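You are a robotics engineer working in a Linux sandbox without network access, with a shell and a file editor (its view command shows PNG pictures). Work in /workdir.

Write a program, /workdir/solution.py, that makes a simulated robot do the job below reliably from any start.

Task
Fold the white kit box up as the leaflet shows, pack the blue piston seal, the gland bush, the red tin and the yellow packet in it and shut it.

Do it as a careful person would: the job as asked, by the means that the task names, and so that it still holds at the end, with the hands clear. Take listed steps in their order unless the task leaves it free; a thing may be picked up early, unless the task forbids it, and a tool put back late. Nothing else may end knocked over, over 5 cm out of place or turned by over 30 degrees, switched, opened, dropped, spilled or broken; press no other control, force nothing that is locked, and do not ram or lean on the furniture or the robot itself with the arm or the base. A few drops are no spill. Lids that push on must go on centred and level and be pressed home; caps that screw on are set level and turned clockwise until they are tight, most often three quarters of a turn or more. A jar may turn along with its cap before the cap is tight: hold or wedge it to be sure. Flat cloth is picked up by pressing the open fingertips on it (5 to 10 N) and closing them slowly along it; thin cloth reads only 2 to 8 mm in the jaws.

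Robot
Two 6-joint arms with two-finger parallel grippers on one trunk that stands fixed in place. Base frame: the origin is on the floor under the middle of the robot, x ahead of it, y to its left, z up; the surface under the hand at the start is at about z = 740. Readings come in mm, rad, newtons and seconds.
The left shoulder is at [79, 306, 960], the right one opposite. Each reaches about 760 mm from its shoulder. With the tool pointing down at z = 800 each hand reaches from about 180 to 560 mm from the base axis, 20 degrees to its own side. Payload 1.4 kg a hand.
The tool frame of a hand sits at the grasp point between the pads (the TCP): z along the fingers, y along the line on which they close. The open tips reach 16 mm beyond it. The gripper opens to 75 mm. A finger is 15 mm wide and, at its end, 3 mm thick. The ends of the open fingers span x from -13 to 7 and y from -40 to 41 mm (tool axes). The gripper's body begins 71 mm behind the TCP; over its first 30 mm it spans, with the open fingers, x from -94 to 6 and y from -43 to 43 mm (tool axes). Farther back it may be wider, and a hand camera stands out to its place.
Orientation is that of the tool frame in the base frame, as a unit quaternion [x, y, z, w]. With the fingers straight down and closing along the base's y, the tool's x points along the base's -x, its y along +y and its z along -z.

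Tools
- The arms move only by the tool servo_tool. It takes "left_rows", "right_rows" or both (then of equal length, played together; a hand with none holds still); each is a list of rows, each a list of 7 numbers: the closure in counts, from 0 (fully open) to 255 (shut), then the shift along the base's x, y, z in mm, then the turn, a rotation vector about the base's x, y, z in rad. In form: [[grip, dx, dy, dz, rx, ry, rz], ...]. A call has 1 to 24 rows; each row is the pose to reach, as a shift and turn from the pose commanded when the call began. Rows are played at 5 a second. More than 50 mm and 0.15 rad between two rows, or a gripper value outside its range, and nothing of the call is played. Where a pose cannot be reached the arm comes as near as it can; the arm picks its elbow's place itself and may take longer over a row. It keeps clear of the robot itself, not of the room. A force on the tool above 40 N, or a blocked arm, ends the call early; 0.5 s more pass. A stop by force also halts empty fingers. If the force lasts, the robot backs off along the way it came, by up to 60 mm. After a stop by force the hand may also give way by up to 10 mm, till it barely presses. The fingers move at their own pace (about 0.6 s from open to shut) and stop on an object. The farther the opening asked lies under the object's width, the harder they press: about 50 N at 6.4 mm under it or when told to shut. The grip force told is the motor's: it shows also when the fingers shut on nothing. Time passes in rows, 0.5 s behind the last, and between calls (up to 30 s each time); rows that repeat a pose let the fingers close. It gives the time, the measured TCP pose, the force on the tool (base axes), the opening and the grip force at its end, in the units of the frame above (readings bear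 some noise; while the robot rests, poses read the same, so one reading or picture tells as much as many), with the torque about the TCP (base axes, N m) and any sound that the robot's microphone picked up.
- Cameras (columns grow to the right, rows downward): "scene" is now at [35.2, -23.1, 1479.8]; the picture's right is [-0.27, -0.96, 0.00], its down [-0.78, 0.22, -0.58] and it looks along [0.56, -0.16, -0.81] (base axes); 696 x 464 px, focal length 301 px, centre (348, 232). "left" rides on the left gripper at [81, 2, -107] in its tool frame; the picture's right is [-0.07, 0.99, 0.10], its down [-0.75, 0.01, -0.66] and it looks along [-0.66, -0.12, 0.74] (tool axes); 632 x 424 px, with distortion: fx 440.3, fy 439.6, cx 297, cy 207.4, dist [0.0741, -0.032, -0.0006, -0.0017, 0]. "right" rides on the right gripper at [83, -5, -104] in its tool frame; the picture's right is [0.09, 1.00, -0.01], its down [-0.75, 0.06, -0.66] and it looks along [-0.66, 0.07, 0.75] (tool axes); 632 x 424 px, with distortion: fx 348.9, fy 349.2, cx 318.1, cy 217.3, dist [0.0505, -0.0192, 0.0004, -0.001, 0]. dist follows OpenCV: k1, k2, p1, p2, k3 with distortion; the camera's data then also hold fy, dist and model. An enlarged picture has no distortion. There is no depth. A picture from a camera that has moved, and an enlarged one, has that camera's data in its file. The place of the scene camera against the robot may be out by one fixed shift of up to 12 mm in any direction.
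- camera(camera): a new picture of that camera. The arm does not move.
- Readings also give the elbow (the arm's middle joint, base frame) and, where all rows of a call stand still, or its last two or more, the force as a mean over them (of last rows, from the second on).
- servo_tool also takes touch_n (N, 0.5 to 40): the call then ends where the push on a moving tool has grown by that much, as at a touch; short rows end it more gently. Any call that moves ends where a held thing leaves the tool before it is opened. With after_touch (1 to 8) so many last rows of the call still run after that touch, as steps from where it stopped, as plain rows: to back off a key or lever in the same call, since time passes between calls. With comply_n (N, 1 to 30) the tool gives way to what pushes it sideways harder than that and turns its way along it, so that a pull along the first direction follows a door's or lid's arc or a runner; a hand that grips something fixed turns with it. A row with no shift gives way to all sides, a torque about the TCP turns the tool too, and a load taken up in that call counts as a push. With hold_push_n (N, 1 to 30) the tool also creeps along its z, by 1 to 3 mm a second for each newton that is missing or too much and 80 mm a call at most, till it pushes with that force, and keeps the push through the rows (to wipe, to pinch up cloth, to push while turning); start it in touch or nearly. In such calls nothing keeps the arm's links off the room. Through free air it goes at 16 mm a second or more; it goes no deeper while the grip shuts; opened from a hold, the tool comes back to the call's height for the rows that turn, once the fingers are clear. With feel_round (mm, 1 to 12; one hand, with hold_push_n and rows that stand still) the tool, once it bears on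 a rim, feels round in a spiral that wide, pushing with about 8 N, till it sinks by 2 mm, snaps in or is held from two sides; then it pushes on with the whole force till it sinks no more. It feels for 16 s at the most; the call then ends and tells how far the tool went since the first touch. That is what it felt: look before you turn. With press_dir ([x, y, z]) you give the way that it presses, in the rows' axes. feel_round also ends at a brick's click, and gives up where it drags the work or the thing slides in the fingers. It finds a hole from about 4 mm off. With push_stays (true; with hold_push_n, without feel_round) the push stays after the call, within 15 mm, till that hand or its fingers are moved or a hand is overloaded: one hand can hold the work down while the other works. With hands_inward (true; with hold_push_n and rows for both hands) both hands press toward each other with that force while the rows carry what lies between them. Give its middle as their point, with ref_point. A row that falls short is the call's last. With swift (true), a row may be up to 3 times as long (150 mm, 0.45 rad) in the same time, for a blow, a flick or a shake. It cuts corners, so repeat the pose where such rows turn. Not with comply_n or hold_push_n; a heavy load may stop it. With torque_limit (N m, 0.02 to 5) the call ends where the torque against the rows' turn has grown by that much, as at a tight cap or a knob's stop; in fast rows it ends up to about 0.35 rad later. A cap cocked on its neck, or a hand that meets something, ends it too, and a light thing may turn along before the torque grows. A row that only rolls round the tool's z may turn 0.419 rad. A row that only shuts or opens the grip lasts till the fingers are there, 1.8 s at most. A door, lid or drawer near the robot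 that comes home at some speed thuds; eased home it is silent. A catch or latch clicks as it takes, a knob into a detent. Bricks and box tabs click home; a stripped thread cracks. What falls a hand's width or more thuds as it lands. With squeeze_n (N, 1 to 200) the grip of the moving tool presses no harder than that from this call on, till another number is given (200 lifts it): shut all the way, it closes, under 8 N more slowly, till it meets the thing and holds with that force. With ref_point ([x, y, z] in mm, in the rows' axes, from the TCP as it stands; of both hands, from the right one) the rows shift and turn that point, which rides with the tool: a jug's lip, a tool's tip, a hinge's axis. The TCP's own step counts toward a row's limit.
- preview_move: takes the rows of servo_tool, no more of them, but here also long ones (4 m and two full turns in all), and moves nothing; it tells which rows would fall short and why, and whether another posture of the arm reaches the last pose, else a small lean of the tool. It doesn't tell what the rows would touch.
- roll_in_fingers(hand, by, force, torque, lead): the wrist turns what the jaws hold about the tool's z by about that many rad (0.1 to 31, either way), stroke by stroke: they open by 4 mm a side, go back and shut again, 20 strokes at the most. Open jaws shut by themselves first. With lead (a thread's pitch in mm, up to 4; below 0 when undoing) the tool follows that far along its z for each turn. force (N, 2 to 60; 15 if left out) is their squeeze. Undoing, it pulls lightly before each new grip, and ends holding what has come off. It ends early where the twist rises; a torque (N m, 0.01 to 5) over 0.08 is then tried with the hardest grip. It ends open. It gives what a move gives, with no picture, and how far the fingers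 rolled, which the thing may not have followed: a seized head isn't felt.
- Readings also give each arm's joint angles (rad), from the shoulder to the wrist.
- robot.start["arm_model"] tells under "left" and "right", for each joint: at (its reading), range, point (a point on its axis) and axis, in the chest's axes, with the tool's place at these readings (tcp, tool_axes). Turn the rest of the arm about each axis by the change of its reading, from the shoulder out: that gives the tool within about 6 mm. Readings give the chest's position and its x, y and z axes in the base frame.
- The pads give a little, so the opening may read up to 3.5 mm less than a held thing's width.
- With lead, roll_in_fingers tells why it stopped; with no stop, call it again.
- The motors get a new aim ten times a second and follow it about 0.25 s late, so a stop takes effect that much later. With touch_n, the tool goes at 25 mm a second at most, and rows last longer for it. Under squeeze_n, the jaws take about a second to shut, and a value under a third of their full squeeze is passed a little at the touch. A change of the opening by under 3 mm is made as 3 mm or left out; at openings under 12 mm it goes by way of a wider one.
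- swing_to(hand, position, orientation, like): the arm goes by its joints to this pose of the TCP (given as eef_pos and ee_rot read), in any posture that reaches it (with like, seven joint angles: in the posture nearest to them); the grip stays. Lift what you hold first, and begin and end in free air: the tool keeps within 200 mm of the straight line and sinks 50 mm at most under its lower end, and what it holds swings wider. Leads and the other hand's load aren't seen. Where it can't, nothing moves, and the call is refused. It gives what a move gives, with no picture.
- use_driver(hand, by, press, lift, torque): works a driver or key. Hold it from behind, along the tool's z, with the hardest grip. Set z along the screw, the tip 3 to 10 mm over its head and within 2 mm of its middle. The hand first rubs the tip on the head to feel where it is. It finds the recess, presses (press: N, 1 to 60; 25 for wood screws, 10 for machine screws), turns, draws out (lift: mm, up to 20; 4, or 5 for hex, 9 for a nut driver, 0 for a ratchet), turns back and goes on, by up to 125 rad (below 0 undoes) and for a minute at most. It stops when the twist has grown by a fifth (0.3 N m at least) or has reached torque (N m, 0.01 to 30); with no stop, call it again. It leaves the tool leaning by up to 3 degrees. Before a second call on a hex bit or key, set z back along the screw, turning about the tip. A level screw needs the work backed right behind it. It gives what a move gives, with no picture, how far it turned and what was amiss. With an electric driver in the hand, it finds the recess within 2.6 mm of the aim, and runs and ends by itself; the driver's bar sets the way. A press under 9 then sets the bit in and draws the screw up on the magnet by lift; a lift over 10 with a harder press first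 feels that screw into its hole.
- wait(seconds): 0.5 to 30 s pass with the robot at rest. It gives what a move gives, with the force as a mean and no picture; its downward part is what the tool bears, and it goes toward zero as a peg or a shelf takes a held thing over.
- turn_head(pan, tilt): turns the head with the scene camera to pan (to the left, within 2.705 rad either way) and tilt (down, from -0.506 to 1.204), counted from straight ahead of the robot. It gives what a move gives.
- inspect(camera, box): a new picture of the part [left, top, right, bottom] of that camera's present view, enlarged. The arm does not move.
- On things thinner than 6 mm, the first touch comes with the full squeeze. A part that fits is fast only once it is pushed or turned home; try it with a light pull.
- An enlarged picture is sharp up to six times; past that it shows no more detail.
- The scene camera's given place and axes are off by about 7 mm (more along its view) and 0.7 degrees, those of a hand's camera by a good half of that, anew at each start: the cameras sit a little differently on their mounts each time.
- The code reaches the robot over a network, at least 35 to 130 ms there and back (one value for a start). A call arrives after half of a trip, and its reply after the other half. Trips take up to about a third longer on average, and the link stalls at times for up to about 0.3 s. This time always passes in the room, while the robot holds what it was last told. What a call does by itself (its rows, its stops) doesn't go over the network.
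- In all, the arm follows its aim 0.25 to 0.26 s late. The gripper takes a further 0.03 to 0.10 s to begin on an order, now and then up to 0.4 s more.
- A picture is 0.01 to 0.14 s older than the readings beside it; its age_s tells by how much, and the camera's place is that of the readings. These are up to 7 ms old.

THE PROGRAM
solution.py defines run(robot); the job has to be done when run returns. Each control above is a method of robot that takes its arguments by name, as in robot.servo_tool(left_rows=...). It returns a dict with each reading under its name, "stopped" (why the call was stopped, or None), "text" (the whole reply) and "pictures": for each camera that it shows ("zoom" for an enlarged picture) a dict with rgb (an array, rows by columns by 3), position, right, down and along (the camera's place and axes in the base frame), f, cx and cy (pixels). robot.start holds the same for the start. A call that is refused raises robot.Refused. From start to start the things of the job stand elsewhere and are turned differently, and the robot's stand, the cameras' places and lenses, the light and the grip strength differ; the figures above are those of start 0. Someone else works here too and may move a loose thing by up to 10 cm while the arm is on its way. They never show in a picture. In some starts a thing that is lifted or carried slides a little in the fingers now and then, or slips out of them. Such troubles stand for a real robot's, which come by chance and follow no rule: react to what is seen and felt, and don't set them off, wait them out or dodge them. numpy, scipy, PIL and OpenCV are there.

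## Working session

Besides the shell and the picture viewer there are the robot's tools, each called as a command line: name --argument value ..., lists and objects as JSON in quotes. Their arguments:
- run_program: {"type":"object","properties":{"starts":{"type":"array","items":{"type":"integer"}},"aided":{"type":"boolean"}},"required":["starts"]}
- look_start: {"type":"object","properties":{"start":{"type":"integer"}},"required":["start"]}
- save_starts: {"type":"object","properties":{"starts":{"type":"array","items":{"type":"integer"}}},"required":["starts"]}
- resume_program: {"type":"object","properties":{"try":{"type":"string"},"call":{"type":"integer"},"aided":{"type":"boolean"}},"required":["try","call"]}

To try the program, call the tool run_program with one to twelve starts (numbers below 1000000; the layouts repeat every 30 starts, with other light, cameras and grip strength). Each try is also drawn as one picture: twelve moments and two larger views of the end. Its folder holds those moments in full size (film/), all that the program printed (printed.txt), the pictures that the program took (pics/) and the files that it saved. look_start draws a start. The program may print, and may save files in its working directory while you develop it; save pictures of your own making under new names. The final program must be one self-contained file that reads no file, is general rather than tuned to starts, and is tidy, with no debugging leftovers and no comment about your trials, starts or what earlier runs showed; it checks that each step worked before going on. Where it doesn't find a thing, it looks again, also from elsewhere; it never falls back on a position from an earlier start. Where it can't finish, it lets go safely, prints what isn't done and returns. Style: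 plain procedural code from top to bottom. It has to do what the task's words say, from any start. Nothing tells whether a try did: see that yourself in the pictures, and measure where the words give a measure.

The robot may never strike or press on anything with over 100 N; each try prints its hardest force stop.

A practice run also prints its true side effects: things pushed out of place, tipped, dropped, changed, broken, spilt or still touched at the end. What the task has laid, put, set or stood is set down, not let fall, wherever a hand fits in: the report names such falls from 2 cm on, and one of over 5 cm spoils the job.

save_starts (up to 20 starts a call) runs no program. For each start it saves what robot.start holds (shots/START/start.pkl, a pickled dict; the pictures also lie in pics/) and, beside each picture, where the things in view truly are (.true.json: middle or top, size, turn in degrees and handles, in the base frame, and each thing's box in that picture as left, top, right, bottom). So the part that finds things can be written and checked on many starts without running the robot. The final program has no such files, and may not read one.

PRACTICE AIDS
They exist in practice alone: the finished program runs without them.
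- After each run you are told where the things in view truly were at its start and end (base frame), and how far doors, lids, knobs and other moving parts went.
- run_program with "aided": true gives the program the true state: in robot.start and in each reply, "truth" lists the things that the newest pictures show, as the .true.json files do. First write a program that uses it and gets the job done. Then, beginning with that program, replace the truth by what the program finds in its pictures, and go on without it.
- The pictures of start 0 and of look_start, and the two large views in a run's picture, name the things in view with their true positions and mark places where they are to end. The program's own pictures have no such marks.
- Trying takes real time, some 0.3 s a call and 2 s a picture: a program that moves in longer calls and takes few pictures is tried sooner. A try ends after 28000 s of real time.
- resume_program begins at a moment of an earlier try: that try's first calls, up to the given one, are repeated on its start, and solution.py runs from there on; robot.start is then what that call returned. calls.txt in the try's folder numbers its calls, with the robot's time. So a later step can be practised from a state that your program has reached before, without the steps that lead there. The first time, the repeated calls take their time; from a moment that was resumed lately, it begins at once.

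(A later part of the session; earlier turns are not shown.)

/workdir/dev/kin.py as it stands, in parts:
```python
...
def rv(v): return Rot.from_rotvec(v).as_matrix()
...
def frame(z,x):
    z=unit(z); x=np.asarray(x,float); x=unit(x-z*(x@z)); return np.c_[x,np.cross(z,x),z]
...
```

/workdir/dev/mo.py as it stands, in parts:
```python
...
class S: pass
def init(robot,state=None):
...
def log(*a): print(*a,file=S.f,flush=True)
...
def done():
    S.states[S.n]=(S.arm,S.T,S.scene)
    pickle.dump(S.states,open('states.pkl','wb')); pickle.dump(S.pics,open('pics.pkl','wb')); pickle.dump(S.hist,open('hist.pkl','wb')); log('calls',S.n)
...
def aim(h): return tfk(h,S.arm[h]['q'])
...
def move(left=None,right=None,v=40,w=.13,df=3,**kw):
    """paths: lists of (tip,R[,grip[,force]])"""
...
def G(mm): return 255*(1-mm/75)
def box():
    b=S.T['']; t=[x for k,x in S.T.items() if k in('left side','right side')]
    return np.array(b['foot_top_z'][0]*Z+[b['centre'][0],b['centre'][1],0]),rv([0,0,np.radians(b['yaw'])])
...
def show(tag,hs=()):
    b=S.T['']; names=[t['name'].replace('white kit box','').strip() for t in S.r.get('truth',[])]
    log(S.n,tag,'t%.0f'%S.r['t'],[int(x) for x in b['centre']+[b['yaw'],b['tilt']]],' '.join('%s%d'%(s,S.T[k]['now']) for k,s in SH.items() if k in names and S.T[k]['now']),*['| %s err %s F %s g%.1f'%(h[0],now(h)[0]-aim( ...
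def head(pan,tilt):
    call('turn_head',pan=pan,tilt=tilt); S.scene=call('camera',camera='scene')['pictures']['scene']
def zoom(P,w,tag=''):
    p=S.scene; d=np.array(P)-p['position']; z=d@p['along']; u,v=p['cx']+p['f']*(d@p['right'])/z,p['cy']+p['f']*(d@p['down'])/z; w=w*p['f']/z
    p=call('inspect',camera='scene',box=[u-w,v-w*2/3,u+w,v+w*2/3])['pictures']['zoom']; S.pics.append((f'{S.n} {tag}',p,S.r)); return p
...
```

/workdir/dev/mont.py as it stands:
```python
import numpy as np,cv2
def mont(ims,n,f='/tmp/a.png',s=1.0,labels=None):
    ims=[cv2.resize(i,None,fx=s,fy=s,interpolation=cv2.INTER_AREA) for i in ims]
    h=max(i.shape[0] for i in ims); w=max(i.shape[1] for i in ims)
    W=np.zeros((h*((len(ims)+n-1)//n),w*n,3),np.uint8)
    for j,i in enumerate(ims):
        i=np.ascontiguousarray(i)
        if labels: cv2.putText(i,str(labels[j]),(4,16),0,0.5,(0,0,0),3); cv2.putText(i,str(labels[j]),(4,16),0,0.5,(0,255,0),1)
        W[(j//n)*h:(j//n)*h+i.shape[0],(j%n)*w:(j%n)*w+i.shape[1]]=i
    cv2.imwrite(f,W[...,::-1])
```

```bash
cd /workdir/dev; cat vis0.py shape.py v.py; cat /tmp/t3.py; nproc; free -g
```

```text
from kin import *
import cv2
from scipy.ndimage import map_coordinates,gaussian_filter
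from scipy.optimize import least_squares
def camR(p): return np.c_[p['right'],p['down'],p['along']]
def proj(p,C,R,P):
    D=(P-C)@R; z=np.maximum(D[:,2],1); x=D[:,0]/z; y=D[:,1]/z
    if 'dist' in p:
        k1,k2,p1,p2,_=p['dist']; r=np.minimum(x*x+y*y,2); s=1+k1*r+k2*r*r
        x,y=x*s+2*p1*x*y+p2*(r+2*x*x),y*s+p1*(r+2*y*y)+2*p2*x*y
    return np.c_[p['cx']+p['f']*x,p['cy']+p.get('fy',p['f'])*y]
px=[(24,447),(33,447),(34,352),(25,345),(26,250),(36,244),(37,195),(168,188),(190,188),(190,176),(312,177),(331,181),(339,180),(339,171),(160,168),(161,76),(222,46),(341,47),(341,42),(783,47),(783,53),(884,55),(945,87),(943,179),(783,177),(783,186),(932,189),(932,201),(950,201),(957,178),(975,155),(1020,120),(1077,90),(1297,93),(1336,205),(1359,206),(1360,223),(1473,261),(1470,464)][1:]
px=np.array(px,float); a=0.0118
H=np.c_[-(px[:,1]-453-(px[:,0]-556)*a)/3.1,(px[:,0]-556+(px[:,1]-453)*a)/3.12]; H[0,0]=H[-1,0]=0
def samples(H,step=3,m=1.5):
    I=[];T=[];S=[]
    for i in range(len(H)-1):
        L=np.linalg.norm(H[i+1]-H[i])
        if L<2.5: continue
        n=max(1,int(L/step))
        for t in (m+(L-2*m)*(np.arange(n)+.5)/n)/L:
            for s in (1,-1): I.append(i);T.append(t);S.append(s)
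    return np.array(I),np.array(T),np.array(S)
def pts(H,I,T,S):
    P=H[I]*(1-T[:,None])+H[I+1]*T[:,None]; D=H[I+1]-H[I]; D/=np.linalg.norm(D,axis=1)[:,None]
    N=np.c_[D[:,1]*S,-D[:,0],0*S]; D=np.c_[D[:,0]*S,D[:,1],0*S]
    return np.c_[P[:,0]*S,P[:,1],0*S+1.4],D,N
def measure(p,g,C,R,P,D,N,w):
    u=proj(p,C,R,P); t=proj(p,C,R,P+D*.5)-u; t/=np.linalg.norm(t,axis=1)[:,None]+1e-9
    n=np.c_[t[:,1],-t[:,0]]; n*=np.sign(((proj(p,C,R,P+N*.5)-u)*n).sum(1))[:,None]
    s=np.arange(-w-2,w+2.01,.5); U=u[:,None]+s[None,:,None]*n[:,None]
    v=map_coordinates(g,[U[...,1],U[...,0]],order=1,mode='nearest')
    d=v[:,:-2]-v[:,2:]; d=d*(1-.5*(s[1:-1]/(w+2))**2); k=np.clip(d.argmax(1),1,d.shape[1]-2); j=np.arange(len(k))
    a,b,c=d[j,k-1],d[j,k],d[j,k+1]; o=s[k+1]+.5*np.clip(.5*(a-c)/(a-2*b+c-1e-9),-1,1)
    hh,ww=g.shape; white=np.percentile(g,97)
    ok=(u[:,0]>4)&(u[:,0]<ww-5)&(u[:,1]>4)&(u[:,1]<hh-5)&(b>0.04*white)&(v[j,np.maximum(k-4,0)]>.6*white)&(v[j,np.minimum(k+14,len(s)-1)]>.0*white)&(((P-C)@R)[:,2]>30)
    return u+o[:,None]*n,n,ok
def fitcam(p,C,R,H,ws=(40,25,12,6,3,3)):
    g=gaussian_filter(p['rgb'].min(2).astype(float),.8)
    dark=cv2.dilate(cv2.morphologyEx((p['rgb'].max(2)<.42*np.percentile(g,97)).astype('u1'),cv2.MORPH_OPEN,np.ones((11,11))),np.ones((13,13)))
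    I,T,S=samples(H); P,D,N=pts(H,I,T,S)
    for w in ws:
        m,n,ok=measure(p,g,C,R,P,D,N,w)
        ok&=map_coordinates(dark,[m[:,1],m[:,0]],order=0,mode='nearest')==0
        f=lambda x:np.r_[((proj(p,C+x[:3],rv(x[3:]/200)@R,P[ok])-m[ok])*n[ok]).sum(1),x*.02*w]
        r=least_squares(f,np.zeros(6),loss='cauchy',f_scale=w/5); C=C+r.x[:3]; R=rv(r.x[3:]/200)@R
    e=r.fun[:-6]; J=r.jac[:-6]
    return C,R,dict(I=I[ok],T=T[ok],S=S[ok],m=m[ok],n=n[ok],e=e,cov=np.linalg.inv(J.T@J+1e-4*np.eye(6)))
from kin import *
from scipy.spatial import cKDTree
def boxpts(lo,hi,s=8):
    g=[np.linspace(a,b,max(2,int(abs(b-a)/s)+2)) for a,b in zip(lo,hi)]
    P=np.stack(np.meshgrid(*g),-1).reshape(-1,3)
    return P[(np.isclose(P,lo)|np.isclose(P,hi)).any(1)]
def finger(s=4):
    P=[]
    for z in np.linspace(16,-71,int(87/s)+1):
        x0=np.interp(-z,[-16,39,60,71],[-6,-67,-94,-94])
        for x in np.linspace(x0,6,int((6-x0)/s)+2):
            t=np.interp(-z,[-16,11,55,71],[3,8,27,27])
            P+=[(x,0,z),(x,t/2,z),(x,t,z)]
    return np.array(P)
FI=finger()
a=np.linspace(0,2*np.pi,24,endpoint=False)
PARTS={'body':boxpts([-94,-47,-101],[6,47,-71]),'motor':np.array([(-44+33*np.cos(t),33*np.sin(t),z) for t in a for z in np.arange(-200,-100,8)]),
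 'cam':boxpts([75,-22,-150],[115,22,-105]),'rod':boxpts([-20,-5,-135],[90,5,-125])}
def parts(gap): return dict(PARTS,fp=FI+[0,gap/2,0],fm=FI*[1,-1,1]-[0,gap/2,0])
def cloud(tcp,R,gap):
    d=parts(gap); return np.vstack(list(d.values()))@R.T+tcp,sum([[k]*len(v) for k,v in d.items()],[])
def dist(a,b):
    d,i=cKDTree(b[0]).query(a[0]); k=d.argmin(); return d[k],a[1][k],b[1][i[k]]
import sys,glob,pickle; sys.path.insert(0,'/workdir/dev')
from mont import *
a=sys.argv[1:]
d=sorted(glob.glob('/workdir/runs/*'),key=lambda s:int(s.split('/')[-1].split('_')[0]))[-1] if not a or a[0]=='-' else glob.glob('/workdir/runs/%03d_*'%int(a[0]))[0]
print(d)
if len(a)<4: print(open(d+'/log.txt').read())
P=pickle.load(open(d+'/pics.pkl','rb'))
if len(a)>3: P=[p for p in P if any(t in p[0] for t in a[3].split(','))]
if P: mont([p[1]['rgb'] for p in P],int(a[1]) if len(a)>1 else 3,s=float(a[2]) if len(a)>2 else .6,labels=[p[0] for p in P])
import sys,pickle,json,glob; sys.path.insert(0,'/workdir/dev')
from vis0 import *
np.set_printoptions(precision=2,suppress=True,linewidth=200)
V,H=pickle.load(open('/tmp/V2.pkl','rb'))
L=pickle.load(open('/workdir/runs/005_start16/log.pkl','rb')); s=L[0][1]; L=[l for l in L if l[0]=='cal']
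Rb=rv([0,0,np.radians(-92.2)]); cb=np.array([361.2,7.2,735.2])
for h in ['right','left']:
    m=model(s,h); D=[]
    for l,(p,C,R,o) in zip(L,V):
        if l[1]!=h: continue
        q=joints(l[2],h); pt,Rt=fk(m,q); D.append((q,(p['position']-pt)@Rt,Rt.T@camR(p),C,R,np.linalg.cholesky(np.linalg.inv(o['cov']*.3+np.eye(6)*.2**2)).T))
    cm=np.mean([d[1] for d in D],0); Rm=Rot.from_matrix([d[2] for d in D]).mean().as_matrix(); print(cm,np.std([d[1] for d in D],0))
    def res(x,raw=False):
        out=[]
        for q,_,_,C,R,W in D:
            pt,Rt,P,A,F=fk(m,q,True)
            com=[(P[1]+P[2])/2,(P[2]+P[3])/2,P[4],pt+Rt@[-40,0,-110]]; ms=[1.2,.9,.8,.7]; first=[1,2,3,5]
            tau=np.array([sum(ms[k]*np.cross(com[k]-P[i],[0,0,-9.8e-3])@A[i] for k in range(4) if first[k]>=i) for i in range(6)])
            pt,Rt=fk(m,q+np.radians(x[:6]+x[12:18]*tau+x[21:27]*(q-m['at'])))
            Cc=(pt+Rt@(cm+x[6:9])-cb-x[18:21])@Rb; Rc=Rb.T@Rt@rv(np.radians(x[9:12]))@Rm
            e=np.r_[Cc-C,200*lg(Rc@R.T)]
            if raw:
                dr=Rb@e[3:]/200; out.append(np.r_[Rb@e[:3]+np.cross(dr,-Rt@cm),np.degrees(dr),pt-fk(m,q)[0]])
            else: out.append(W@e)
        return np.array(out)
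    for name,sig in [('off',[3]*6+[4]*3+[.5]*3+[1e-3]*6+[.5]*3+[1e-3]*6),('grav',[3]*6+[4]*3+[.5]*3+[1]*6+[.5]*3+[1e-3]*6),('grav+shift',[3]*6+[4]*3+[.5]*3+[1]*6+[10]*3+[1e-3]*6),('all',[3]*6+[4]*3+[.5]*3+[1]*6+[10]*3+[2]*6)]:
        r=least_squares(lambda x:np.r_[res(x*sig).ravel(),x],np.zeros(27),loss='soft_l1',f_scale=2); x=r.x*sig
        print(h,name,'%.0f'%r.cost,x[:6],x[6:12],x[12:18],x[18:21],x[21:],'\n   rms',res(x,True).std(0),res(x,True).mean(0)[6:])
2
               total        used        free      shared  buff/cache   available
Mem:               3           0           3           0           0           3
Swap:              0           0           0
```

View /workdir/start0/pics/000_scene.png

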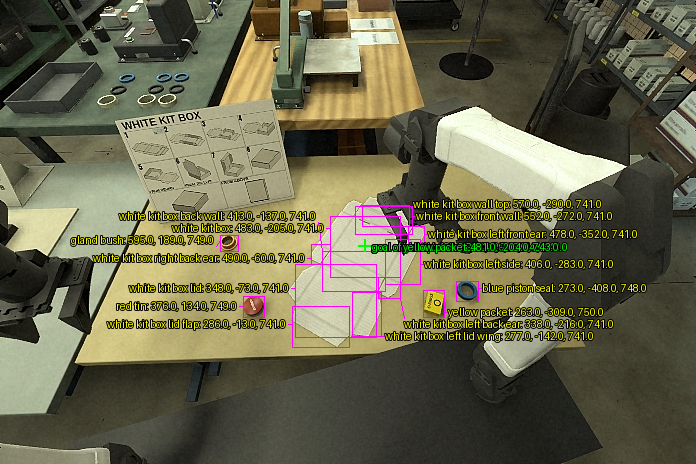

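```bash
cd /workdir; ls; ls runs/014_start16 runs/003_start0/pics; cat runs/014_start16/log.txt; ls shots/16 shots/16/pics; python3 -c "
import json
d=json.load(open('shots/16/pics/000_scene.true.json'))
for t in (d if isinstance(d,list) else d.get('things',d)): print(t)
"; ls /tmp/*.py
```

```text
dev
pics
runs
shots
solution.py
start0
runs/003_start0/pics:
000_left.json
000_left.png
000_right.json
000_right.png
000_scene.json
000_scene.png
001_zoom.json
001_zoom.png
002_zoom.json
002_zoom.png
003_zoom.json
003_zoom.png
004_zoom.json
004_zoom.png
005_zoom.json
005_zoom.png
006_zoom.json
006_zoom.png
007_right.json
007_right.png

runs/014_start16:
calls.txt
film
film.png
hist.pkl
log.txt
pics
pics.pkl
printed.txt
solution.py
states.pkl
44 press t126 [362, 5, 735, -93, 0] L75 LF-2 LB-2 | r err [-6.9 -2.2 -2.1] F [-1.2 -0.1 16.8] g0.0
NOTE 46 left hand out of reach, approached as far as the arm can: row 2 (row 2: the arm would meet the robot's body; short by 10.0 mm and 0.0 rad)
47 arc t131 [362, 5, 735, -93, 0] L75 LF-2 LB-2 | l err [1.8 0.2 1.1] F [0.3 0.2 0.3] g75.1
NOTE 48 left hand out of reach, approached as far as the arm can: row 1 (row 1: the arm would meet the robot's body; short by 17.0 mm and 0.017 rad)
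49 arc t133 [362, 5, 735, -93, 0] L75 LF-2 LB-2 | l err [1.6 1.2 0.9] F [ 0.4 -0.4  0.8] g75.1
NOTE 51 left hand out of reach, approached as far as the arm can: row 1 (row 1: the arm would meet the robot's body; short by 41.0 mm and 0.017 rad)
52 pinch t136 [362, 5, 735, -93, 0] L75 LF-2 LB-2 | l err [ 3.2 -1.3  1.8] F [1.4 0.2 1. ] g65.0
NOTE 53 left hand out of reach, approached as far as the arm can: row 1 (row 1: the arm would meet the robot's body; short by 39.0 mm and 0.017 rad)
54 pinch t138 [362, 5, 735, -93, 0] L75 LF-2 LB-2 | l err [ 1.1 -0.5  0.8] F [-0.5  0.1  0.7] g38.0
NOTE 55 left hand out of reach, approached as far as the arm can: row 1 (row 1: the arm would meet the robot's body; short by 39.0 mm and 0.017 rad)
56 pinch t141 [362, 5, 735, -93, 0] L75 LF-2 LB-2 | l err [ 3.  -3.4  1.7] F [-0.2 -1.4  1.2] g22.0
NOTE 57 left hand out of reach, approached as far as the arm can: row 1 (row 1: the arm would meet the robot's body; short by 41.0 mm and 0.017 rad)
58 pinch t144 [362, 5, 735, -93, 0] L75 LF-2 LB-2 | l err [-0.7  2.2 -0.1] F [-0.1  0.7  0.8] g13.0
NOTE 59 left hand out of reach, approached as far as the arm can: row 1 (row 1: the arm would meet the robot's body; short by 34.0 mm and 0.017 rad)
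60 pinch t146 [362, 5, 735, -93, 0] L75 LF-2 LB-2 | l err [ 2.9 -2.2  1.5] F [0.3 0.4 0.8] g6.1
NOTE 62 left hand out of reach, approached as far as the arm can: row 1 (row 1: the arm would meet the robot's body; short by 19.0 mm and 0.017 rad)
63 rel t149 [362, 5, 735, -93, 0] L75 LF-2 LB-2
66 arc t154 [362, 5, 735, -93, 0] L94 LB26 | l err [13.8 10.4  2.3] F [1.1 3.9 3.6] g74.2
67 arc t156 [362, 5, 735, -93, 0] L92 LB110 | l err [16.8 -3.1  4.8] F [ 3.  -1.  -0.6] g74.5
69 pinch t157 [362, 5, 735, -93, 0] L86 LB116 | l err [12.4 -3.7  4.8] F [-0.7  3.  -0.6] g44.7
70 pinch t158 [362, 5, 735, -93, 0] L90 LB136 | l err [13.3 -5.2  4.5] F [ 2.9 -0.6 -0.7] g24.9
71 pinch t158 [362, 5, 735, -93, 0] L88 LB151 | l err [13.3 -4.4  4.2] F [ 1.8 -1.5 -1.1] g14.8
72 pinch t160 [362, 5, 735, -93, 0] L87 LB165 | l err [12.5 -3.8  3.9] F [ 2.7 -1.5  1. ] g8.4
73 pinch t161 [362, 5, 735, -93, 0] L88 LB172 RB0 | l err [13.  -5.2  3.8] F [ 2.2 -1.6  0.1] g5.2
75 rel t163 [362, 5, 735, -93, 0] L72 LF-2 LB94 RB0
calls 76
shots/16:
pics
start.pkl

shots/16/pics:
000_left.json
000_left.png
000_left.true.json
000_right.json
000_right.png
000_right.true.json
000_scene.json
000_scene.png
000_scene.true.json
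{'name': 'white kit box', 'centre': [361.0, 7.0, 735.0], 'size': [173.0, 148.0, 3.0], 'yaw': -92.0, 'tilt': 0, 'foot_top_z': [734.0, 737.0], 'box': [275, 195, 357, 262]}
{'name': 'blue piston seal', 'centre': [283.0, 229.0, 742.0], 'size': [46.0, 46.0, 17.0], 'yaw': 62.0, 'tilt': 0, 'foot_top_z': [734.0, 750.0], 'box': [205, 263, 229, 286]}
{'name': 'white kit box inside', 'top': [363.0, 7.0, 737.0], 'size': [146.0, 111.0], 'yaw': -92.0}
{'name': 'gland bush', 'centre': [517.0, 226.0, 742.0], 'size': [47.0, 47.0, 17.0], 'yaw': -103.0, 'tilt': 0, 'foot_top_z': [734.0, 751.0]}
{'name': 'red tin', 'centre': [344.0, -291.0, 743.0], 'size': [46.0, 46.0, 19.0], 'yaw': -123.0, 'tilt': 0, 'foot_top_z': [734.0, 753.0], 'box': [432, 203, 453, 224]}
{'name': 'yellow packet', 'centre': [295.0, -184.0, 743.0], 'size': [59.0, 43.0, 18.0], 'yaw': -99.0, 'tilt': 0, 'foot_top_z': [734.0, 752.0], 'box': [388, 229, 417, 250]}
{'name': 'white kit box left front ear', 'centre': [266.0, 120.0, 735.0], 'handles': [[243.0, 111.0, 735.0]], 'moves': 'turns', 'axis': [0.04, 1.0, 0.0], 'pivot': [295.0, 119.0, 735.0], 'now': -0.0, 'shut_open': [90.0, 0.0], 'box': [259, 261, 278, 289]}
{'name': 'white kit box right side', 'centre': [357.0, -102.0, 735.0], 'moves': 'turns', 'axis': [-1.0, 0.04, 0.0], 'pivot': [357.0, -80.0, 735.0], 'now': 0.0, 'shut_open': [90.0, 0.0], 'box': [348, 194, 376, 252]}
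{'name': 'white kit box left side', 'centre': [365.0, 116.0, 735.0], 'moves': 'turns', 'axis': [1.0, -0.04, 0.0], 'pivot': [364.0, 93.0, 735.0], 'now': 0.0, 'shut_open': [90.0, 0.0], 'box': [257, 204, 278, 264]}
{'name': 'white kit box right front ear', 'centre': [257.0, -98.0, 735.0], 'handles': [[235.0, -93.0, 735.0]], 'moves': 'turns', 'axis': [0.04, 1.0, 0.0], 'pivot': [286.0, -100.0, 735.0], 'now': -0.0, 'shut_open': [90.0, 0.0], 'box': [358, 249, 378, 277]}
{'name': 'white kit box front wall', 'centre': [264.0, 11.0, 735.0], 'moves': 'turns', 'axis': [0.04, 1.0, 0.0], 'pivot': [287.0, 10.0, 735.0], 'now': -0.0, 'shut_open': [90.0, 0.0], 'box': [278, 253, 360, 283]}
{'name': 'white kit box wall top', 'centre': [238.0, 12.0, 735.0], 'moves': 'turns', 'axis': [0.04, 1.0, 0.0], 'pivot': [242.0, 12.0, 735.0], 'now': -0.0, 'shut_open': [90.0, 0.0], 'box': [281, 272, 358, 285]}
{'name': 'white kit box right back ear', 'centre': [453.0, -106.0, 735.0], 'handles': [[472.0, -102.0, 735.0]], 'moves': 'turns', 'axis': [-0.04, -1.0, 0.0], 'pivot': [427.0, -106.0, 735.0], 'now': 0.0, 'shut_open': [90.0, 0.0], 'box': [347, 180, 365, 196]}
{'name': 'white kit box inner wall', 'centre': [213.0, 13.0, 735.0], 'handles': [[199.0, 13.0, 735.0]], 'moves': 'turns', 'axis': [0.04, 1.0, 0.0], 'pivot': [235.0, 12.0, 735.0], 'now': 0.0, 'shut_open': [90.0, 0.0], 'box': [281, 275, 360, 305]}
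{'name': 'white kit box left back ear', 'centre': [461.0, 112.0, 735.0], 'handles': [[480.0, 102.0, 735.0]], 'moves': 'turns', 'axis': [-0.04, -1.0, 0.0], 'pivot': [436.0, 114.0, 735.0], 'now': 0.0, 'shut_open': [90.0, 0.0], 'box': [257, 186, 274, 206]}
{'name': 'white kit box back wall', 'centre': [458.0, 3.0, 735.0], 'moves': 'turns', 'axis': [-0.04, -1.0, 0.0], 'pivot': [435.0, 4.0, 735.0], 'now': -0.0, 'shut_open': [90.0, 0.0], 'box': [275, 179, 348, 203]}
/tmp/rect.py
/tmp/t.py
/tmp/t2.py
/tmp/t3.py
/tmp/t4.py
/tmp/t5.py
/tmp/t6.py
/tmp/top.py
```

View /workdir/runs/003_start0/pics/001_zoom.png

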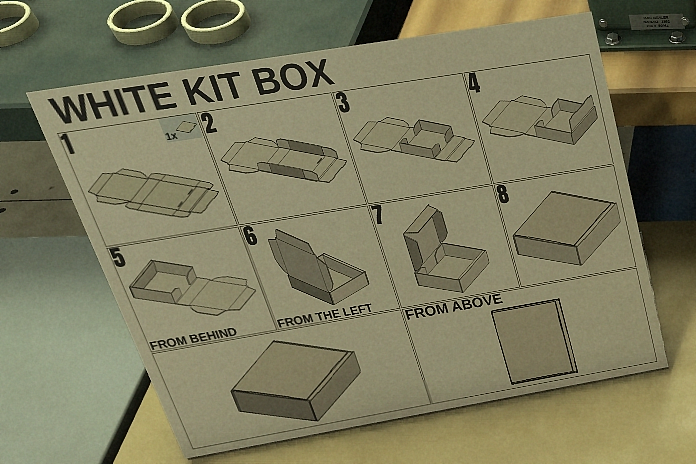

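```bash
cd /workdir; python3 dev/v.py 14 3 0.55 " " ; cat runs/014_start16/solution.py; echo ------; cat runs/013_start16/solution.py; cat runs/013_start16/log.txt
```

```text
/workdir/runs/014_start16
import sys; sys.path.insert(0,'/workdir/dev')
from mo import *
def run(robot):
    init(robot,('013_start16',43))
    try: go()
    finally: done()
def go():
    c,B=box(); W=lambda *p:c+B@np.array(p,float)
    RR=aim('right')[1]
    move(right=[(W(10,0,3),RR),(W(10,0,15),RR),(W(50,0,15),RR),(W(50,0,3),RR),(W(50,0,3),RR,255,-14*Z)],v=15); show('press',['right'])
    c,B=box(); t=np.radians(24)
    RL=frame(B@[0,np.sin(t),-np.cos(t)],B@[0,-1,0])
    for e in [-1,1]:
        arc=[(W(-90-37.5+r*np.sin(a),e*(71+r*np.cos(a)),18),RL,0) for a,r in zip(np.radians([-35,-10,15,40,65,90,110]),[50,45,42,42,42,42,42])]
        move(left=[(aim('left')[0]*[1,1,0]+(c[2]+70)*Z,RL,0),(arc[0][0]+50*Z,RL,0)])
        move(left=arc[:4],v=15); show('arc',['left'])
        move(left=arc[4:],v=15); show('arc',['left']); zoom(W(-80,e*60,20),100)
        for g in [45,25,15,8,4]:
            move(left=(W(-92+g/2,e*52,18),RL,G(g))); show('pinch',['left'])
        zoom(W(-80,e*60,20),100)
        move(left=[(W(-85,e*52,18),RL,G(45)),(W(-85,e*52,75),RL)],v=15); show('rel'); zoom(W(-80,e*60,20),100)
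------
import sys; sys.path.insert(0,'/workdir/dev')
from mo import *
def run(robot):
    init(robot,('010_start16',4))
    try: go()
    finally: done()
def lift(name,hinge,out,L,tilt,N,Ft,xs,mode='open'):
    c,B=box(); W=lambda *p:c+B@np.array(p,float)
    out=B@out; t=np.radians(tilt)
    RL=frame(-out*np.sin(t)-Z*np.cos(t),B@xs); o=-15*RL[:,1]*np.sign(RL[:,1]@out); g=G(30); H=W(*hinge)
    if mode=='shut': o=out*3; g=255
    if mode=='edge': o=RL@[-6,0,0]; g=255
    if mode=='back': o=RL@[6,0,0]; g=255
    move(left=(H+out*(L+12)+20*Z+o,RL,g))
    move(left=[(H+out*(L+6)+o,RL),(H+out*L+o,RL,g,-Z),(H+out*L+o,RL,g,-2*out-5*Z),(H+out*L+o,RL,g,-N*out-5*Z)],v=6)
    res=[]
    for aa in [[0,4,8],[12],[16],[20,25],[30,35,40]]:
        P=[]
        for a in np.radians(aa):
            Q=rv(np.cross(out,Z)*a); P.append((H+Q@out*L+o,RL,g,Q@(-N*out+Ft*Z*min(1,a/.2))))
        move(left=P,v=2); res.append(S.T[name]['now']); show('  ',['left'])
        if res[-1]<1.5: break
    log(name,mode,tilt,N,res)
    if res[-1]>15: show('held',['left'])
    move(left=(H+out*(L+20)+40*Z+o,RL,g))
    if res[-1]>15: show('rel')
    return res[-1]>15
def go():
    for mode,tilt,N in [('open',12,13),('open',18,13),('open',12,17)]:
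        if lift('left side',[-86.5,0,0],[-1,0,0],44.5,tilt,N,6.5,[0,-1,0],mode): break
    else: return
    c,B=box(); W=lambda *p:c+B@np.array(p,float); t=np.radians(30)
    RL=frame(B@[np.sin(t),0,-np.cos(t)],B@[0,-1,0])
    for a in [60,90,110,130,150,170]:
        move(left=[(W(-145,0,60),RL,255),(W(-145,0,3),RL),(W(-125,0,3),RL)])
        arc=[(W(-86.5-34*np.cos(t)-5*np.sin(t),0,1+34*np.sin(t)-5*np.cos(t)),RL,None,B@[4*np.sin(t),0,4*np.cos(t)]) for t in np.radians(np.linspace(25,a,8))]
        move(left=arc,v=10); show('a%d'%a,['left'])
        zoom(W(-60,0,0),150)
        move(left=(aim('left')[0]+B@[-50,0,40],RL),v=10); show('rel')
        wait(5); show('5s'); 
        if a==130: wait(30); show('30s')
7    t12 [361, 7, 735, -92, 0] L10 | l err [ 1.4 -7.   2.2] F [ 0.4 11.3 -2.5] g31.0
8    t13 [361, 6, 735, -92, 0] L17 | l err [ 1.9 -8.7  4.1] F [-1.6 13.7 -1.7] g31.0
9    t14 [361, 5, 735, -93, 0] L19 | l err [ 2.  -8.8  3.3] F [-0.3 11.8 -1.7] g31.0
10    t15 [361, 5, 735, -93, 0] L26 | l err [ 2.  -8.3  1.4] F [ 1.4 12.  -1. ] g31.0
11    t17 [361, 5, 735, -93, 0] L46 | l err [  1.8 -10.8   4.1] F [-0.4 12.4  4.4] g31.0
left side open 12 13 [10.1, 17.0, 19.8, 26.3, 46.6]
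11 held t17 [361, 5, 735, -93, 0] L46 | l err [  1.8 -10.8   4.1] F [-0.4 12.4  4.4] g31.0
12 rel t19 [361, 5, 735, -93, 0] L19
14 a60 t23 [361, 5, 735, -93, 0] L57 | l err [-4.7 -0.  -0.2] F [ 0.6  3.  -3.2] g0.0
16 rel t25 [361, 5, 735, -93, 0] L26
17 5s t31 [361, 5, 735, -93, 0] L26
19 a90 t34 [361, 5, 735, -93, 0] L73 | l err [-0.6  3.8 -5.1] F [ 0.   6.  -0.9] g0.0
21 rel t36 [361, 5, 735, -93, 0] L35
22 5s t42 [361, 5, 735, -93, 0] L35
24 a110 t46 [361, 5, 735, -93, 0] L94 | l err [-2.4  4.7 -3.5] F [-2.5  5.2  0.3] g0.0
26 rel t48 [361, 5, 735, -93, 0] L46
27 5s t54 [361, 5, 735, -93, 0] L46
29 a130 t58 [361, 5, 735, -93, 0] L116 | l err [ 0.   3.5 -2.7] F [-3.9  4.4  5. ] g0.0
31 rel t60 [361, 5, 735, -93, 0] L58
32 5s t65 [361, 5, 735, -93, 0] L58
33 30s t96 [361, 5, 735, -93, 0] L58
35 a150 t101 [362, 5, 735, -93, 0] L135 LF-1 LB-1 | l err [1.7 1.9 1.2] F [-2.1  4.3  5.2] g0.0
37 rel t103 [362, 5, 735, -93, 0] L69 LF-1 LB-1
38 5s t109 [362, 5, 735, -93, 0] L69 LF-1 LB-1
40 a170 t114 [362, 5, 735, -93, 0] L140 LF-11 LB-11 | l err [ 2.7  2.  11.5] F [-1.8  4.6 10.4] g0.0
42 rel t116 [362, 5, 735, -93, 0] L75 LF-2 LB-2
43 5s t122 [362, 5, 735, -93, 0] L75 LF-2 LB-2
calls 43
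```

View /tmp/a.png

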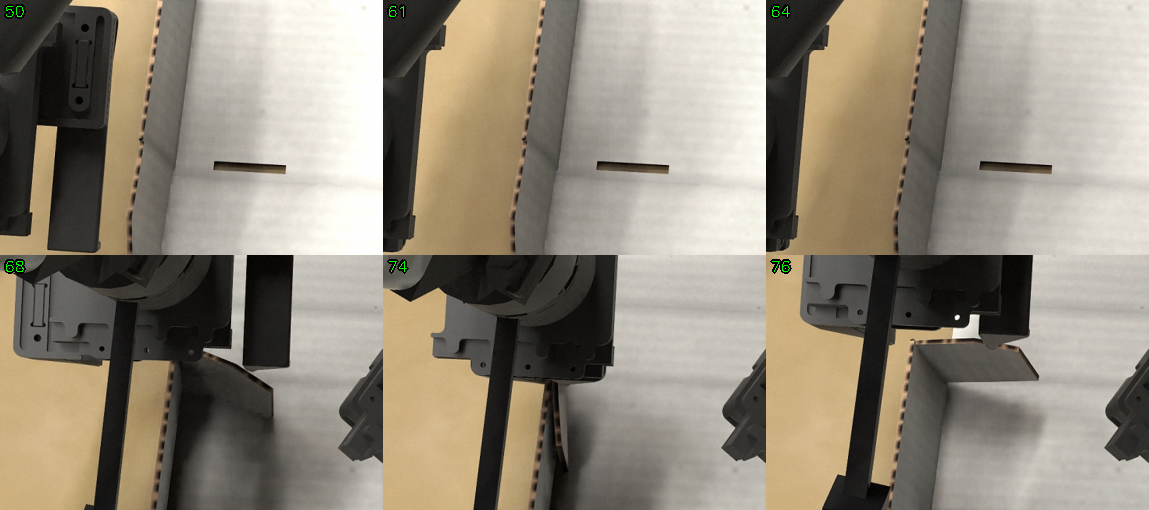

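```bash
cd /workdir; cat > dev/st.py <<'E'
from mo import *
import time
HAND={-1:'left',1:'right'}; rad=np.radians
def sn(a): return np.sin(rad(a))
def cs(a): return np.cos(rad(a))
def look():
    t=S.T; k=[t[n]['pivot'] for n in ['left side','right side']]; S.c,S.B=box()
def W(*p): return S.c+S.B@np.array(p,float)
def tool(z,x): return S.B@frame(z,x)
def mv(s,path,**k): return move(**{HAND[s]:path},**k)
def up(s,z=75,g=None):
    p,R=aim(HAND[s]); return [(p,R,g),(np.r_[p[:2],max(p[2],S.c[2]+z)],R,g)]
def hold(s,x,y,N=20,a=30,b=33):
    R=tool([-s*sn(a)*cs(b),sn(a)*sn(b),-cs(a)],[0,0,-1])
    mv(s,up(s)+[(W(x,y,75),R,255),(W(x,y,20),R),(W(x,y,10),R),(W(x,y,5),R),(W(x,y,5),R,255,-N*Z)],df=5); look()
def park(s):
    mv(s,up(s)+[(W(s*190,-20,100),tool([0,0,-1],[0,-1,0]))])
def lift(s,hinge,out,L,xs,N=13,Ft=6.5,top=42):
    out=S.B@out; R=frame(-out*sn(12)-Z*cs(12),S.B@xs); o=-15*R[:,1]*np.sign(R[:,1]@out); g=G(30); H=W(*hinge)
    mv(s,up(s)+[(H+out*(L+12)+75*Z+o,R,g),(H+out*(L+12)+20*Z+o,R,g)])
    mv(s,[(H+out*(L+6)+o,R),(H+out*L+o,R,g,-Z),(H+out*L+o,R,g,-2*out-5*Z),(H+out*L+o,R,g,-N*out-5*Z)],v=6)
    P=[]
    for a in rad(np.linspace(0,top,11)):
        Q=rv(np.cross(out,Z)*a); P.append((H+Q@out*L+o,R,g,Q@(-N*out+Ft*Z*min(1,a/.2))))
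    mv(s,P,v=L/22); show('lift',[HAND[s]])
    mv(s,(H+out*(L+20)+L*Z+o,R,g)); look()
def side(s):
    hold(-s,-s*15,0)
    lift(s,[s*86.5,0,0],[s,0,0],44.5,[0,-1,0])
    R=tool([-s*sn(30),0,-cs(30)],[0,-1,0])
    mv(s,[(W(s*145,0,40),R,255),(W(s*145,0,3),R),(W(s*125,0,3),R)])
    mv(s,[(W(s*(86.5+34*cs(t)+5*sn(t)),0,1+34*sn(t)-5*cs(t)),R,None,S.B@[-s*4*sn(t),0,4*cs(t)]) for t in np.linspace(25,165,8)],v=10); show('over',[HAND[s]])
    mv(s,(aim(HAND[s])[0]+S.B@[s*30,0,50],R),v=15); look()
def ear(s,e):
    R=tool([0,sn(24),-cs(24)],[0,-1,0]) if e>0 else tool([0,sn(15),-cs(15)],[0,-1,0]); z=20 if e>0 else 23
    arc=[(W(s*(127.5-r*sn(a)),e*(71+r*cs(a)),z),R,0) for a,r in zip([-35,-10,15,40,65,90,110],[50,47,45,43,42,42,42])]
    mv(s,up(s)+[(arc[0][0]+55*Z,R,0)])
    mv(s,arc+[(W(s*(92-g/2),e*52,z),R,G(g)) for g in [45,25,15,9,9,9]],v=15); show('pinch',[HAND[s]])
    mv(s,[(W(s*85,e*48,z),R,G(45))]*2+[(W(s*85,e*48,75),R)],v=15); show('rel'); look()
E
cat > solution.py <<'E'
import sys; sys.path.insert(0,'/workdir/dev')
from st import *
def run(robot):
    init(robot); t=time.time()
    try: go()
    finally: log('real',time.time()-t); done()
def go():
    head(0,1.1); look()
    R=tool([0,0,-1],[0,-1,0]); R2=DOWN; p=np.array([420,0,S.c[2]+2])
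    mv(1,[(W(0,0,30),R,0),(W(0,0,10),R),(W(0,0,2),R),(W(0,0,2),R,0,-12*Z)]); show('press',['right'])
    mv(1,[(p,R2,0,-12*Z)],v=10); show('drag',['right'])
    mv(1,[(p,R2,0,-12*Z+[3,0,0])],v=10); show('drag',['right'])
    mv(1,up(1)); look(); show('up')
    side(-1); park(1); side(1)
    hold(-1,-35,0,14); ear(1,-1); ear(1,1); park(-1); hold(1,35,0,14); ear(-1,1); ear(-1,-1); park(-1)
    zoom(W(0,-30,0),200)
E
```

```text
(no output)
```

run_program --starts '[16]' --aided true

```text
start 16: the program ran to its end; ended at 105 s after 43 calls; force stops 0; side effects: sk box is still touched; picture: runs/016_start16/film.png
truly, at the start (base frame, mm): white kit box middle [361.0, 7.0, 735.0], turned -92.0 degrees; blue piston seal middle [283.0, 229.0, 742.0], turned 62.0 degrees; white kit box inside top [363.0, 7.0, 737.0], turned -92.0 degrees; gland bush middle [517.0, 226.0, 742.0], turned -103.0 degrees; red tin middle [344.0, -291.0, 743.0], turned -123.0 degrees; yellow packet middle [295.0, -184.0, 743.0], turned -99.0 degrees; white kit box left front ear middle [266.0, 120.0, 735.0], turned to -0.0 degrees (shut 90.0, open 0.0); white kit box right side middle [357.0, -102.0, 735.0], turned to 0.0 degrees (shut 90.0, open 0.0); white kit box left side middle [365.0, 116.0, 735.0], turned to 0.0 degrees (shut 90.0, open 0.0); white kit box right front ear middle [257.0, -98.0, 735.0], turned to -0.0 degrees (shut 90.0, open 0.0); white kit box front wall middle [264.0, 11.0, 735.0], turned to -0.0 degrees (shut 90.0, open 0.0); white kit box wall top middle [238.0, 12.0, 735.0], turned to -0.0 degrees (shut 90.0, open 0.0); white kit box right back ear middle [453.0, -106.0, 735.0], turned to 0.0 degrees (shut 90.0, open 0.0);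 white kit box inner wall middle [213.0, 13.0, 735.0], turned to 0.0 degrees (shut 90.0, open 0.0); white kit box left back ear middle [461.0, 112.0, 735.0], turned to 0.0 degrees (shut 90.0, open 0.0); white kit box back wall middle [458.0, 3.0, 735.0], turned to -0.0 degrees (shut 90.0, open 0.0)
truly, at the end (base frame, mm): white kit box middle [394.0, -4.0, 735.0], turned -93.0 degrees; blue piston seal middle [283.0, 229.0, 742.0], turned 62.0 degrees; white kit box inside top [396.0, -4.0, 737.0], turned -93.0 degrees; gland bush middle [517.0, 226.0, 742.0], turned -103.0 degrees; red tin middle [344.0, -291.0, 743.0], turned -123.0 degrees; yellow packet middle [295.0, -184.0, 743.0], turned -99.0 degrees; white kit box right side middle [388.0, -113.0, 735.0], turned to 0.0 degrees (shut 90.0, open 0.0); white kit box front wall middle [297.0, 2.0, 735.0], turned to 0.0 degrees (shut 90.0, open 0.0); white kit box right front ear middle [289.0, -107.0, 735.0], turned to 0.0 degrees (shut 90.0, open 0.0); white kit box back wall middle [491.0, -10.0, 735.0], turned to 0.0 degrees (shut 90.0, open 0.0); white kit box right back ear middle [484.0, -118.0, 735.0], turned to 0.0 degrees (shut 90.0, open 0.0); white kit box wall top middle [272.0, 3.0, 735.0], turned to -0.0 degrees (shut 90.0, open 0.0); white kit box left side middle [400.0, 105.0, 735.0], turned to 0.0 degrees (shut 90.0, open 0.0); white kit box inner wall middle [246.0, 4.0, 735.0], turned to -0.0 degrees (shut 90.0, open 0.0); white kit box left front ear middle [301.0, 110.0, 735.0], turned to 0.0 degrees (shut 90.0, open 0.0); white kit box left back ear middle [496.0, 99.0, 735.0], turned to 0.0 degrees (shut 90.0, open 0.0)
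truly, parts that move: white kit box left front ear turns from 90 (shut) to 0 (open) degrees: -0 at the start, -0 to -0 on the way, 0 at the end; white kit box right side turns from 90 (shut) to 0 (open) degrees: 0 at the start, 0 to 0.2 on the way, 0 at the end; white kit box left side turns from 90 (shut) to 0 (open) degrees: 0 at the start, 0 to 0 on the way, 0 at the end; white kit box right front ear turns from 90 (shut) to 0 (open) degrees: -0 at the start, -0 to -0 on the way, 0 at the end; white kit box front wall turns from 90 (shut) to 0 (open) degrees: -0 at the start, -0 to -0 on the way, 0 at the end; white kit box wall top turns from 90 (shut) to 0 (open) degrees: -0 at the start, -0 to -0 on the way, -0 at the end; white kit box right back ear turns from 90 (shut) to 0 (open) degrees: 0 at the start, 0 to 0 on the way, 0 at the end; white kit box inner wall turns from 90 (shut) to 0 (open) degrees: 0 at the start, 0 to 0 on the way, -0 at the end
```

```bash
cd /workdir; python3 dev/v.py - 1 1
```

```text
/workdir/runs/016_start16
3 press t4 [361, 7, 735, -92, 0]  | r err [-2.4 -2.7 -2.5] F [-1.  -1.  12.3] g74.8
4 drag t6 [371, 5, 735, -92, 0] R0 | r err [-42.8  -1.8  -2.2] F [-6.5 -0.9  9.9] g75.1
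5 drag t7 [383, 3, 735, -93, 0] R0 | r err [-30.   -3.7  -2.6] F [-6.3 -0.4 12. ] g75.1
6 up t9 [393, 3, 735, -93, 0] R0
10 lift t23 [393, -6, 735, -94, 0] R0 | l err [  3.9 -71.1  19.1] F [-2.7  0.4  0.3] g29.6
13 over t30 [393, -6, 735, -94, 0] R0 | l err [-1.7  2.1 -8.9] F [-0.5 -0.7  0.1] g0.0
19 lift t50 [394, -4, 735, -93, 0] R0 | r err [16.4 68.2 21.7] F [-0.2 -0.4 -1.2] g30.2
22 over t57 [394, -4, 735, -93, 0]  | r err [ -5.   -3.5 -10.6] F [-2.  -0.1  0.7] g0.0
NOTE 26 right hand out of reach, approached as far as the arm can: row 4 (row 4: the arm would meet the robot's body; short by 13.0 mm and 0.0 rad)
27 pinch t66 [394, -4, 735, -93, 0]  | r err [ 1.5 -1.4  0.8] F [0.9 0.3 1.3] g75.1
NOTE 28 right hand out of reach, approached as far as the arm can: row 1 (row 1: the arm would meet the robot's body; short by 12.0 mm and 0.0 rad)
29 rel t69 [394, -4, 735, -93, 0] 
31 pinch t77 [394, -4, 735, -93, 0]  | r err [-1.6 -2.7 -2.8] F [ 1.3  1.1 -1.4] g8.7
32 rel t79 [394, -4, 735, -93, 0] 
36 pinch t93 [394, -4, 735, -93, 0]  | l err [-2.6  0.8 -2.9] F [ 1.6 -0.8 -0.5] g9.9
37 rel t95 [394, -4, 735, -93, 0] 
NOTE 39 left hand out of reach, approached as far as the arm can: row 4 (row 4: the arm would meet the robot's body; short by 4.0 mm and 0.0 rad)
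40 pinch t100 [394, -4, 735, -93, 0]  | l err [0.5 0.2 0.9] F [ 0.3 -0.3  1. ] g75.1
41 rel t103 [394, -4, 735, -93, 0] 
real 115.22318291664124
calls 43
```

View /tmp/a.png

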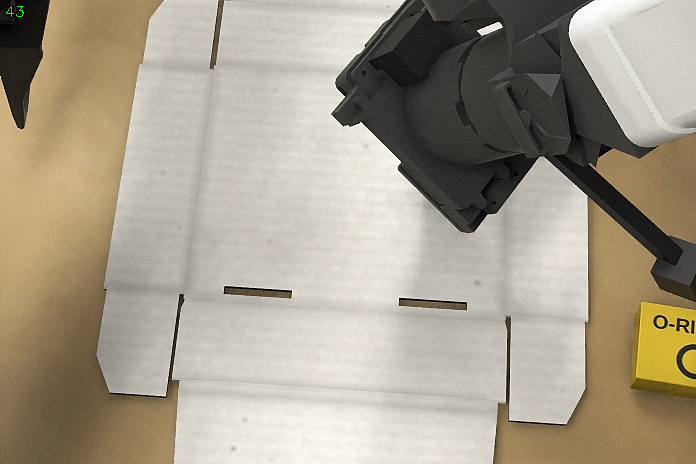

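```bash
cd /workdir; for r in 009 010 011 012; do echo == $r; cut -c1-150 runs/${r}_start16/log.txt | grep -v '^NOTE' | awk 'length>0' | tail -22; tail -5 runs/${r}_start16/solution.py | cut -c1-220; done; python3 dev/v.py 10 3 0.6 " " | head -1
```

```text
== 009
4 press t5 [370, 16, 735, -93, 0]  | r err [ 8.6  6.  23.2] F [-4.5 -3.9 15.6] g0.0
5 free t6 [370, 16, 735, -93, 0]  | l err [-0.1 -0.8  0.6] F [-2.7  1.1 -0.5] g29.9
6 push t9 [370, 17, 735, -93, 0]  | l err [ 0.2 30.6 -5.6] F [-2.2  7.5  1.9] g30.7
7    up 8 t10 [370, 17, 735, -93, 0]  | l err [  0.3  30.6 -10.2] F [ 0.9  6.4 -1.3] g30.7
8    up 14 t12 [370, 17, 735, -93, 0] L5 | l err [  0.4  30.6 -11.7] F [-0.3  5.9 -2.2] g30.4
9    up 20 t13 [370, 17, 735, -93, 0] L11 | l err [  0.4  30.  -12.9] F [ 1.4  6.3 -4.5] g30.4
10    up 26 t14 [370, 17, 735, -93, 0]  | l err [-0.4  2.3 -0.9] F [ 0.3 -0.5 -1.2] g29.9
calls 12
        move(left=(aim('left')[0]+B@[-40,0,40],RL),v=10); show('rel')
        wait(5); show('5s'); 
        if a==130: wait(30); show('30s')
        move(left=[(W(-140,0,60),RL,255),(W(-140,0,6),RL),(W(-120,0,6),RL)])
    zoom(W(-60,0,0),150)
== 010
4 press t6 [361, 7, 735, -92, 0]  | r err [-9.2 -7.  -4.3] F [-1.2  0.  24.1] g0.0
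5 free t8 [361, 7, 735, -92, 0]  | l err [-1.9 -0.1  0.2] F [-2.1  0.9 -0.4] g29.9
6 push t10 [361, 7, 735, -92, 0]  | l err [ 0.3 -4.5  1.3] F [-2.6  8.5  1.5] g30.7
7    up 0 t11 [361, 7, 735, -92, 0] L1 | l err [ 0.5 -4.9  2.7] F [-0.8  8.6  0. ] g30.7
8    up 8 t12 [361, 7, 735, -92, 0] L7 | l err [ 1.  -4.8  1.3] F [ 0.9  7.8 -2.3] g30.7
9    up 16 t14 [361, 7, 735, -92, 0] L0 | l err [  2.5 -40.4  20. ] F [ 0.   0.2 -1.5] g29.9
10    up 24 t15 [361, 7, 735, -92, 0] L0 | l err [  4.2 -40.7  18.2] F [-0.1  0.7 -1.5] g29.9
11    up 32 t17 [361, 7, 735, -92, 0] L0 | l err [  3.8 -39.   14.3] F [ 0.7  0.  -0.4] g29.9
12    up 45 t18 [361, 7, 735, -92, 0] L0 | l err [  1.5 -32.2   5.9] F [ 0.2 -0.3 -0.9] g29.9
calls 14
        move(left=(aim('left')[0]+B@[-50,0,40],RL),v=10); show('rel')
        wait(5); show('5s'); 
        if a==130: wait(30); show('30s')
        move(left=[(W(-140,0,60),RL,255),(W(-140,0,4),RL),(W(-120,0,4),RL)])
    zoom(W(-60,0,0),150)
== 011
35    up 4 t51 [361, 6, 735, -92, 0] LB0 | l err [ 10.4 -56.5  11.8] F [ 2.2 -0.2 -2.2] g29.9
-0.0
-0.0
38    up 8 t56 [361, 6, 735, -92, 0] LB0 | l err [ 13.9 -60.7  14.5] F [ 0.9 -0.3 -2. ] g29.9
-0.0
-0.0
41    up 12 t60 [361, 6, 735, -92, 0] LB0 | l err [ 13.9 -60.6  12. ] F [ 1.1  0.6 -2.1] g29.9
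0.0
0.0
44 rel t65 [361, 6, 735, -92, 0] LB0
46 push 40 t70 [361, 5, 735, -92, 0] LF0 LB0 RB0 | l err [-4.4 -5.5  1.1] F [-0.5  7.3  2.9] g30.2
48    up 4 t71 [361, 5, 735, -92, 0] L1 LF0 LB0 RB0 | l err [-3.6 -6.4  1.8] F [ 0.9  9.4 -0.7] g30.7
1.0
1.4
51    up 8 t76 [361, 5, 735, -92, 0] L5 LF0 LB0 RB0 | l err [-3.7 -6.1  1.9] F [ 1.6  7.7 -1.9] g30.4
5.2
5.3
54    up 12 t80 [361, 5, 735, -92, 0] L8 LF0 LB0 RB0 | l err [-3.8 -6.1  1. ] F [ 1.8  7.  -2. ] g30.4
8.3
8.3
57 rel t85 [361, 5, 735, -92, 0] LF0 LB0 RB0
calls 57
            t=np.radians(a); n=np.array([np.sin(t),0,np.cos(t)]); u=np.array([-np.cos(t),0,np.sin(t)])
            move(left=(W(-86.5,0,-1)+B@u*44.5+o,RL,g,B@(-10*u+3*n)),v=2); show('   up %d'%a,['left']); log(S.T['left side']['now'])
            wait(3); log(S.T['left side']['now'])
            hzoom('left',[3,15,14],53,f"{tilt} {S.T['left side']['now']}")
        move(left=(W(-150,0,15)+o,RL,g)); show('rel')
== 012
left side open 10 4 [6.2, 0.5]
left side open 10 7 [5.8, 8.9, 10.3, 0.0]
left side open 10 11 [4.6, 8.0, 9.7, 13.4, 16.4]
23 held t33 [361, 5, 735, -92, 0] L16 | l err [ -0.6   2.  -16.2] F [ 0.1  9.7 -4.6] g30.7
24 rel t34 [361, 5, 735, -92, 0] L0
calls 24
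    for mode,tilt,N in [('open',10,4),('open',10,7),('open',10,11),('open',18,4),('open',18,7),('open',18,14),('shut',15,8),('shut',25,8),('shut',25,14),('back',35,8),('back',45,8)]:
        if lift('left side',[-86.5,0,0],[-1,0,0],44.5,tilt,N,2,[0,-1,0] if mode!='back' else [-1,0,0],mode): break
    else:
      for mode,tilt,N in [('open',12,3),('open',12,6),('open',20,3),('open',20,6),('open',12,10)]:
        if lift('left front ear',[-104,-70.8,0],[0,-1,0],57.5,tilt,N,.5,[-1,0,0],mode): break
/workdir/runs/010_start16
```

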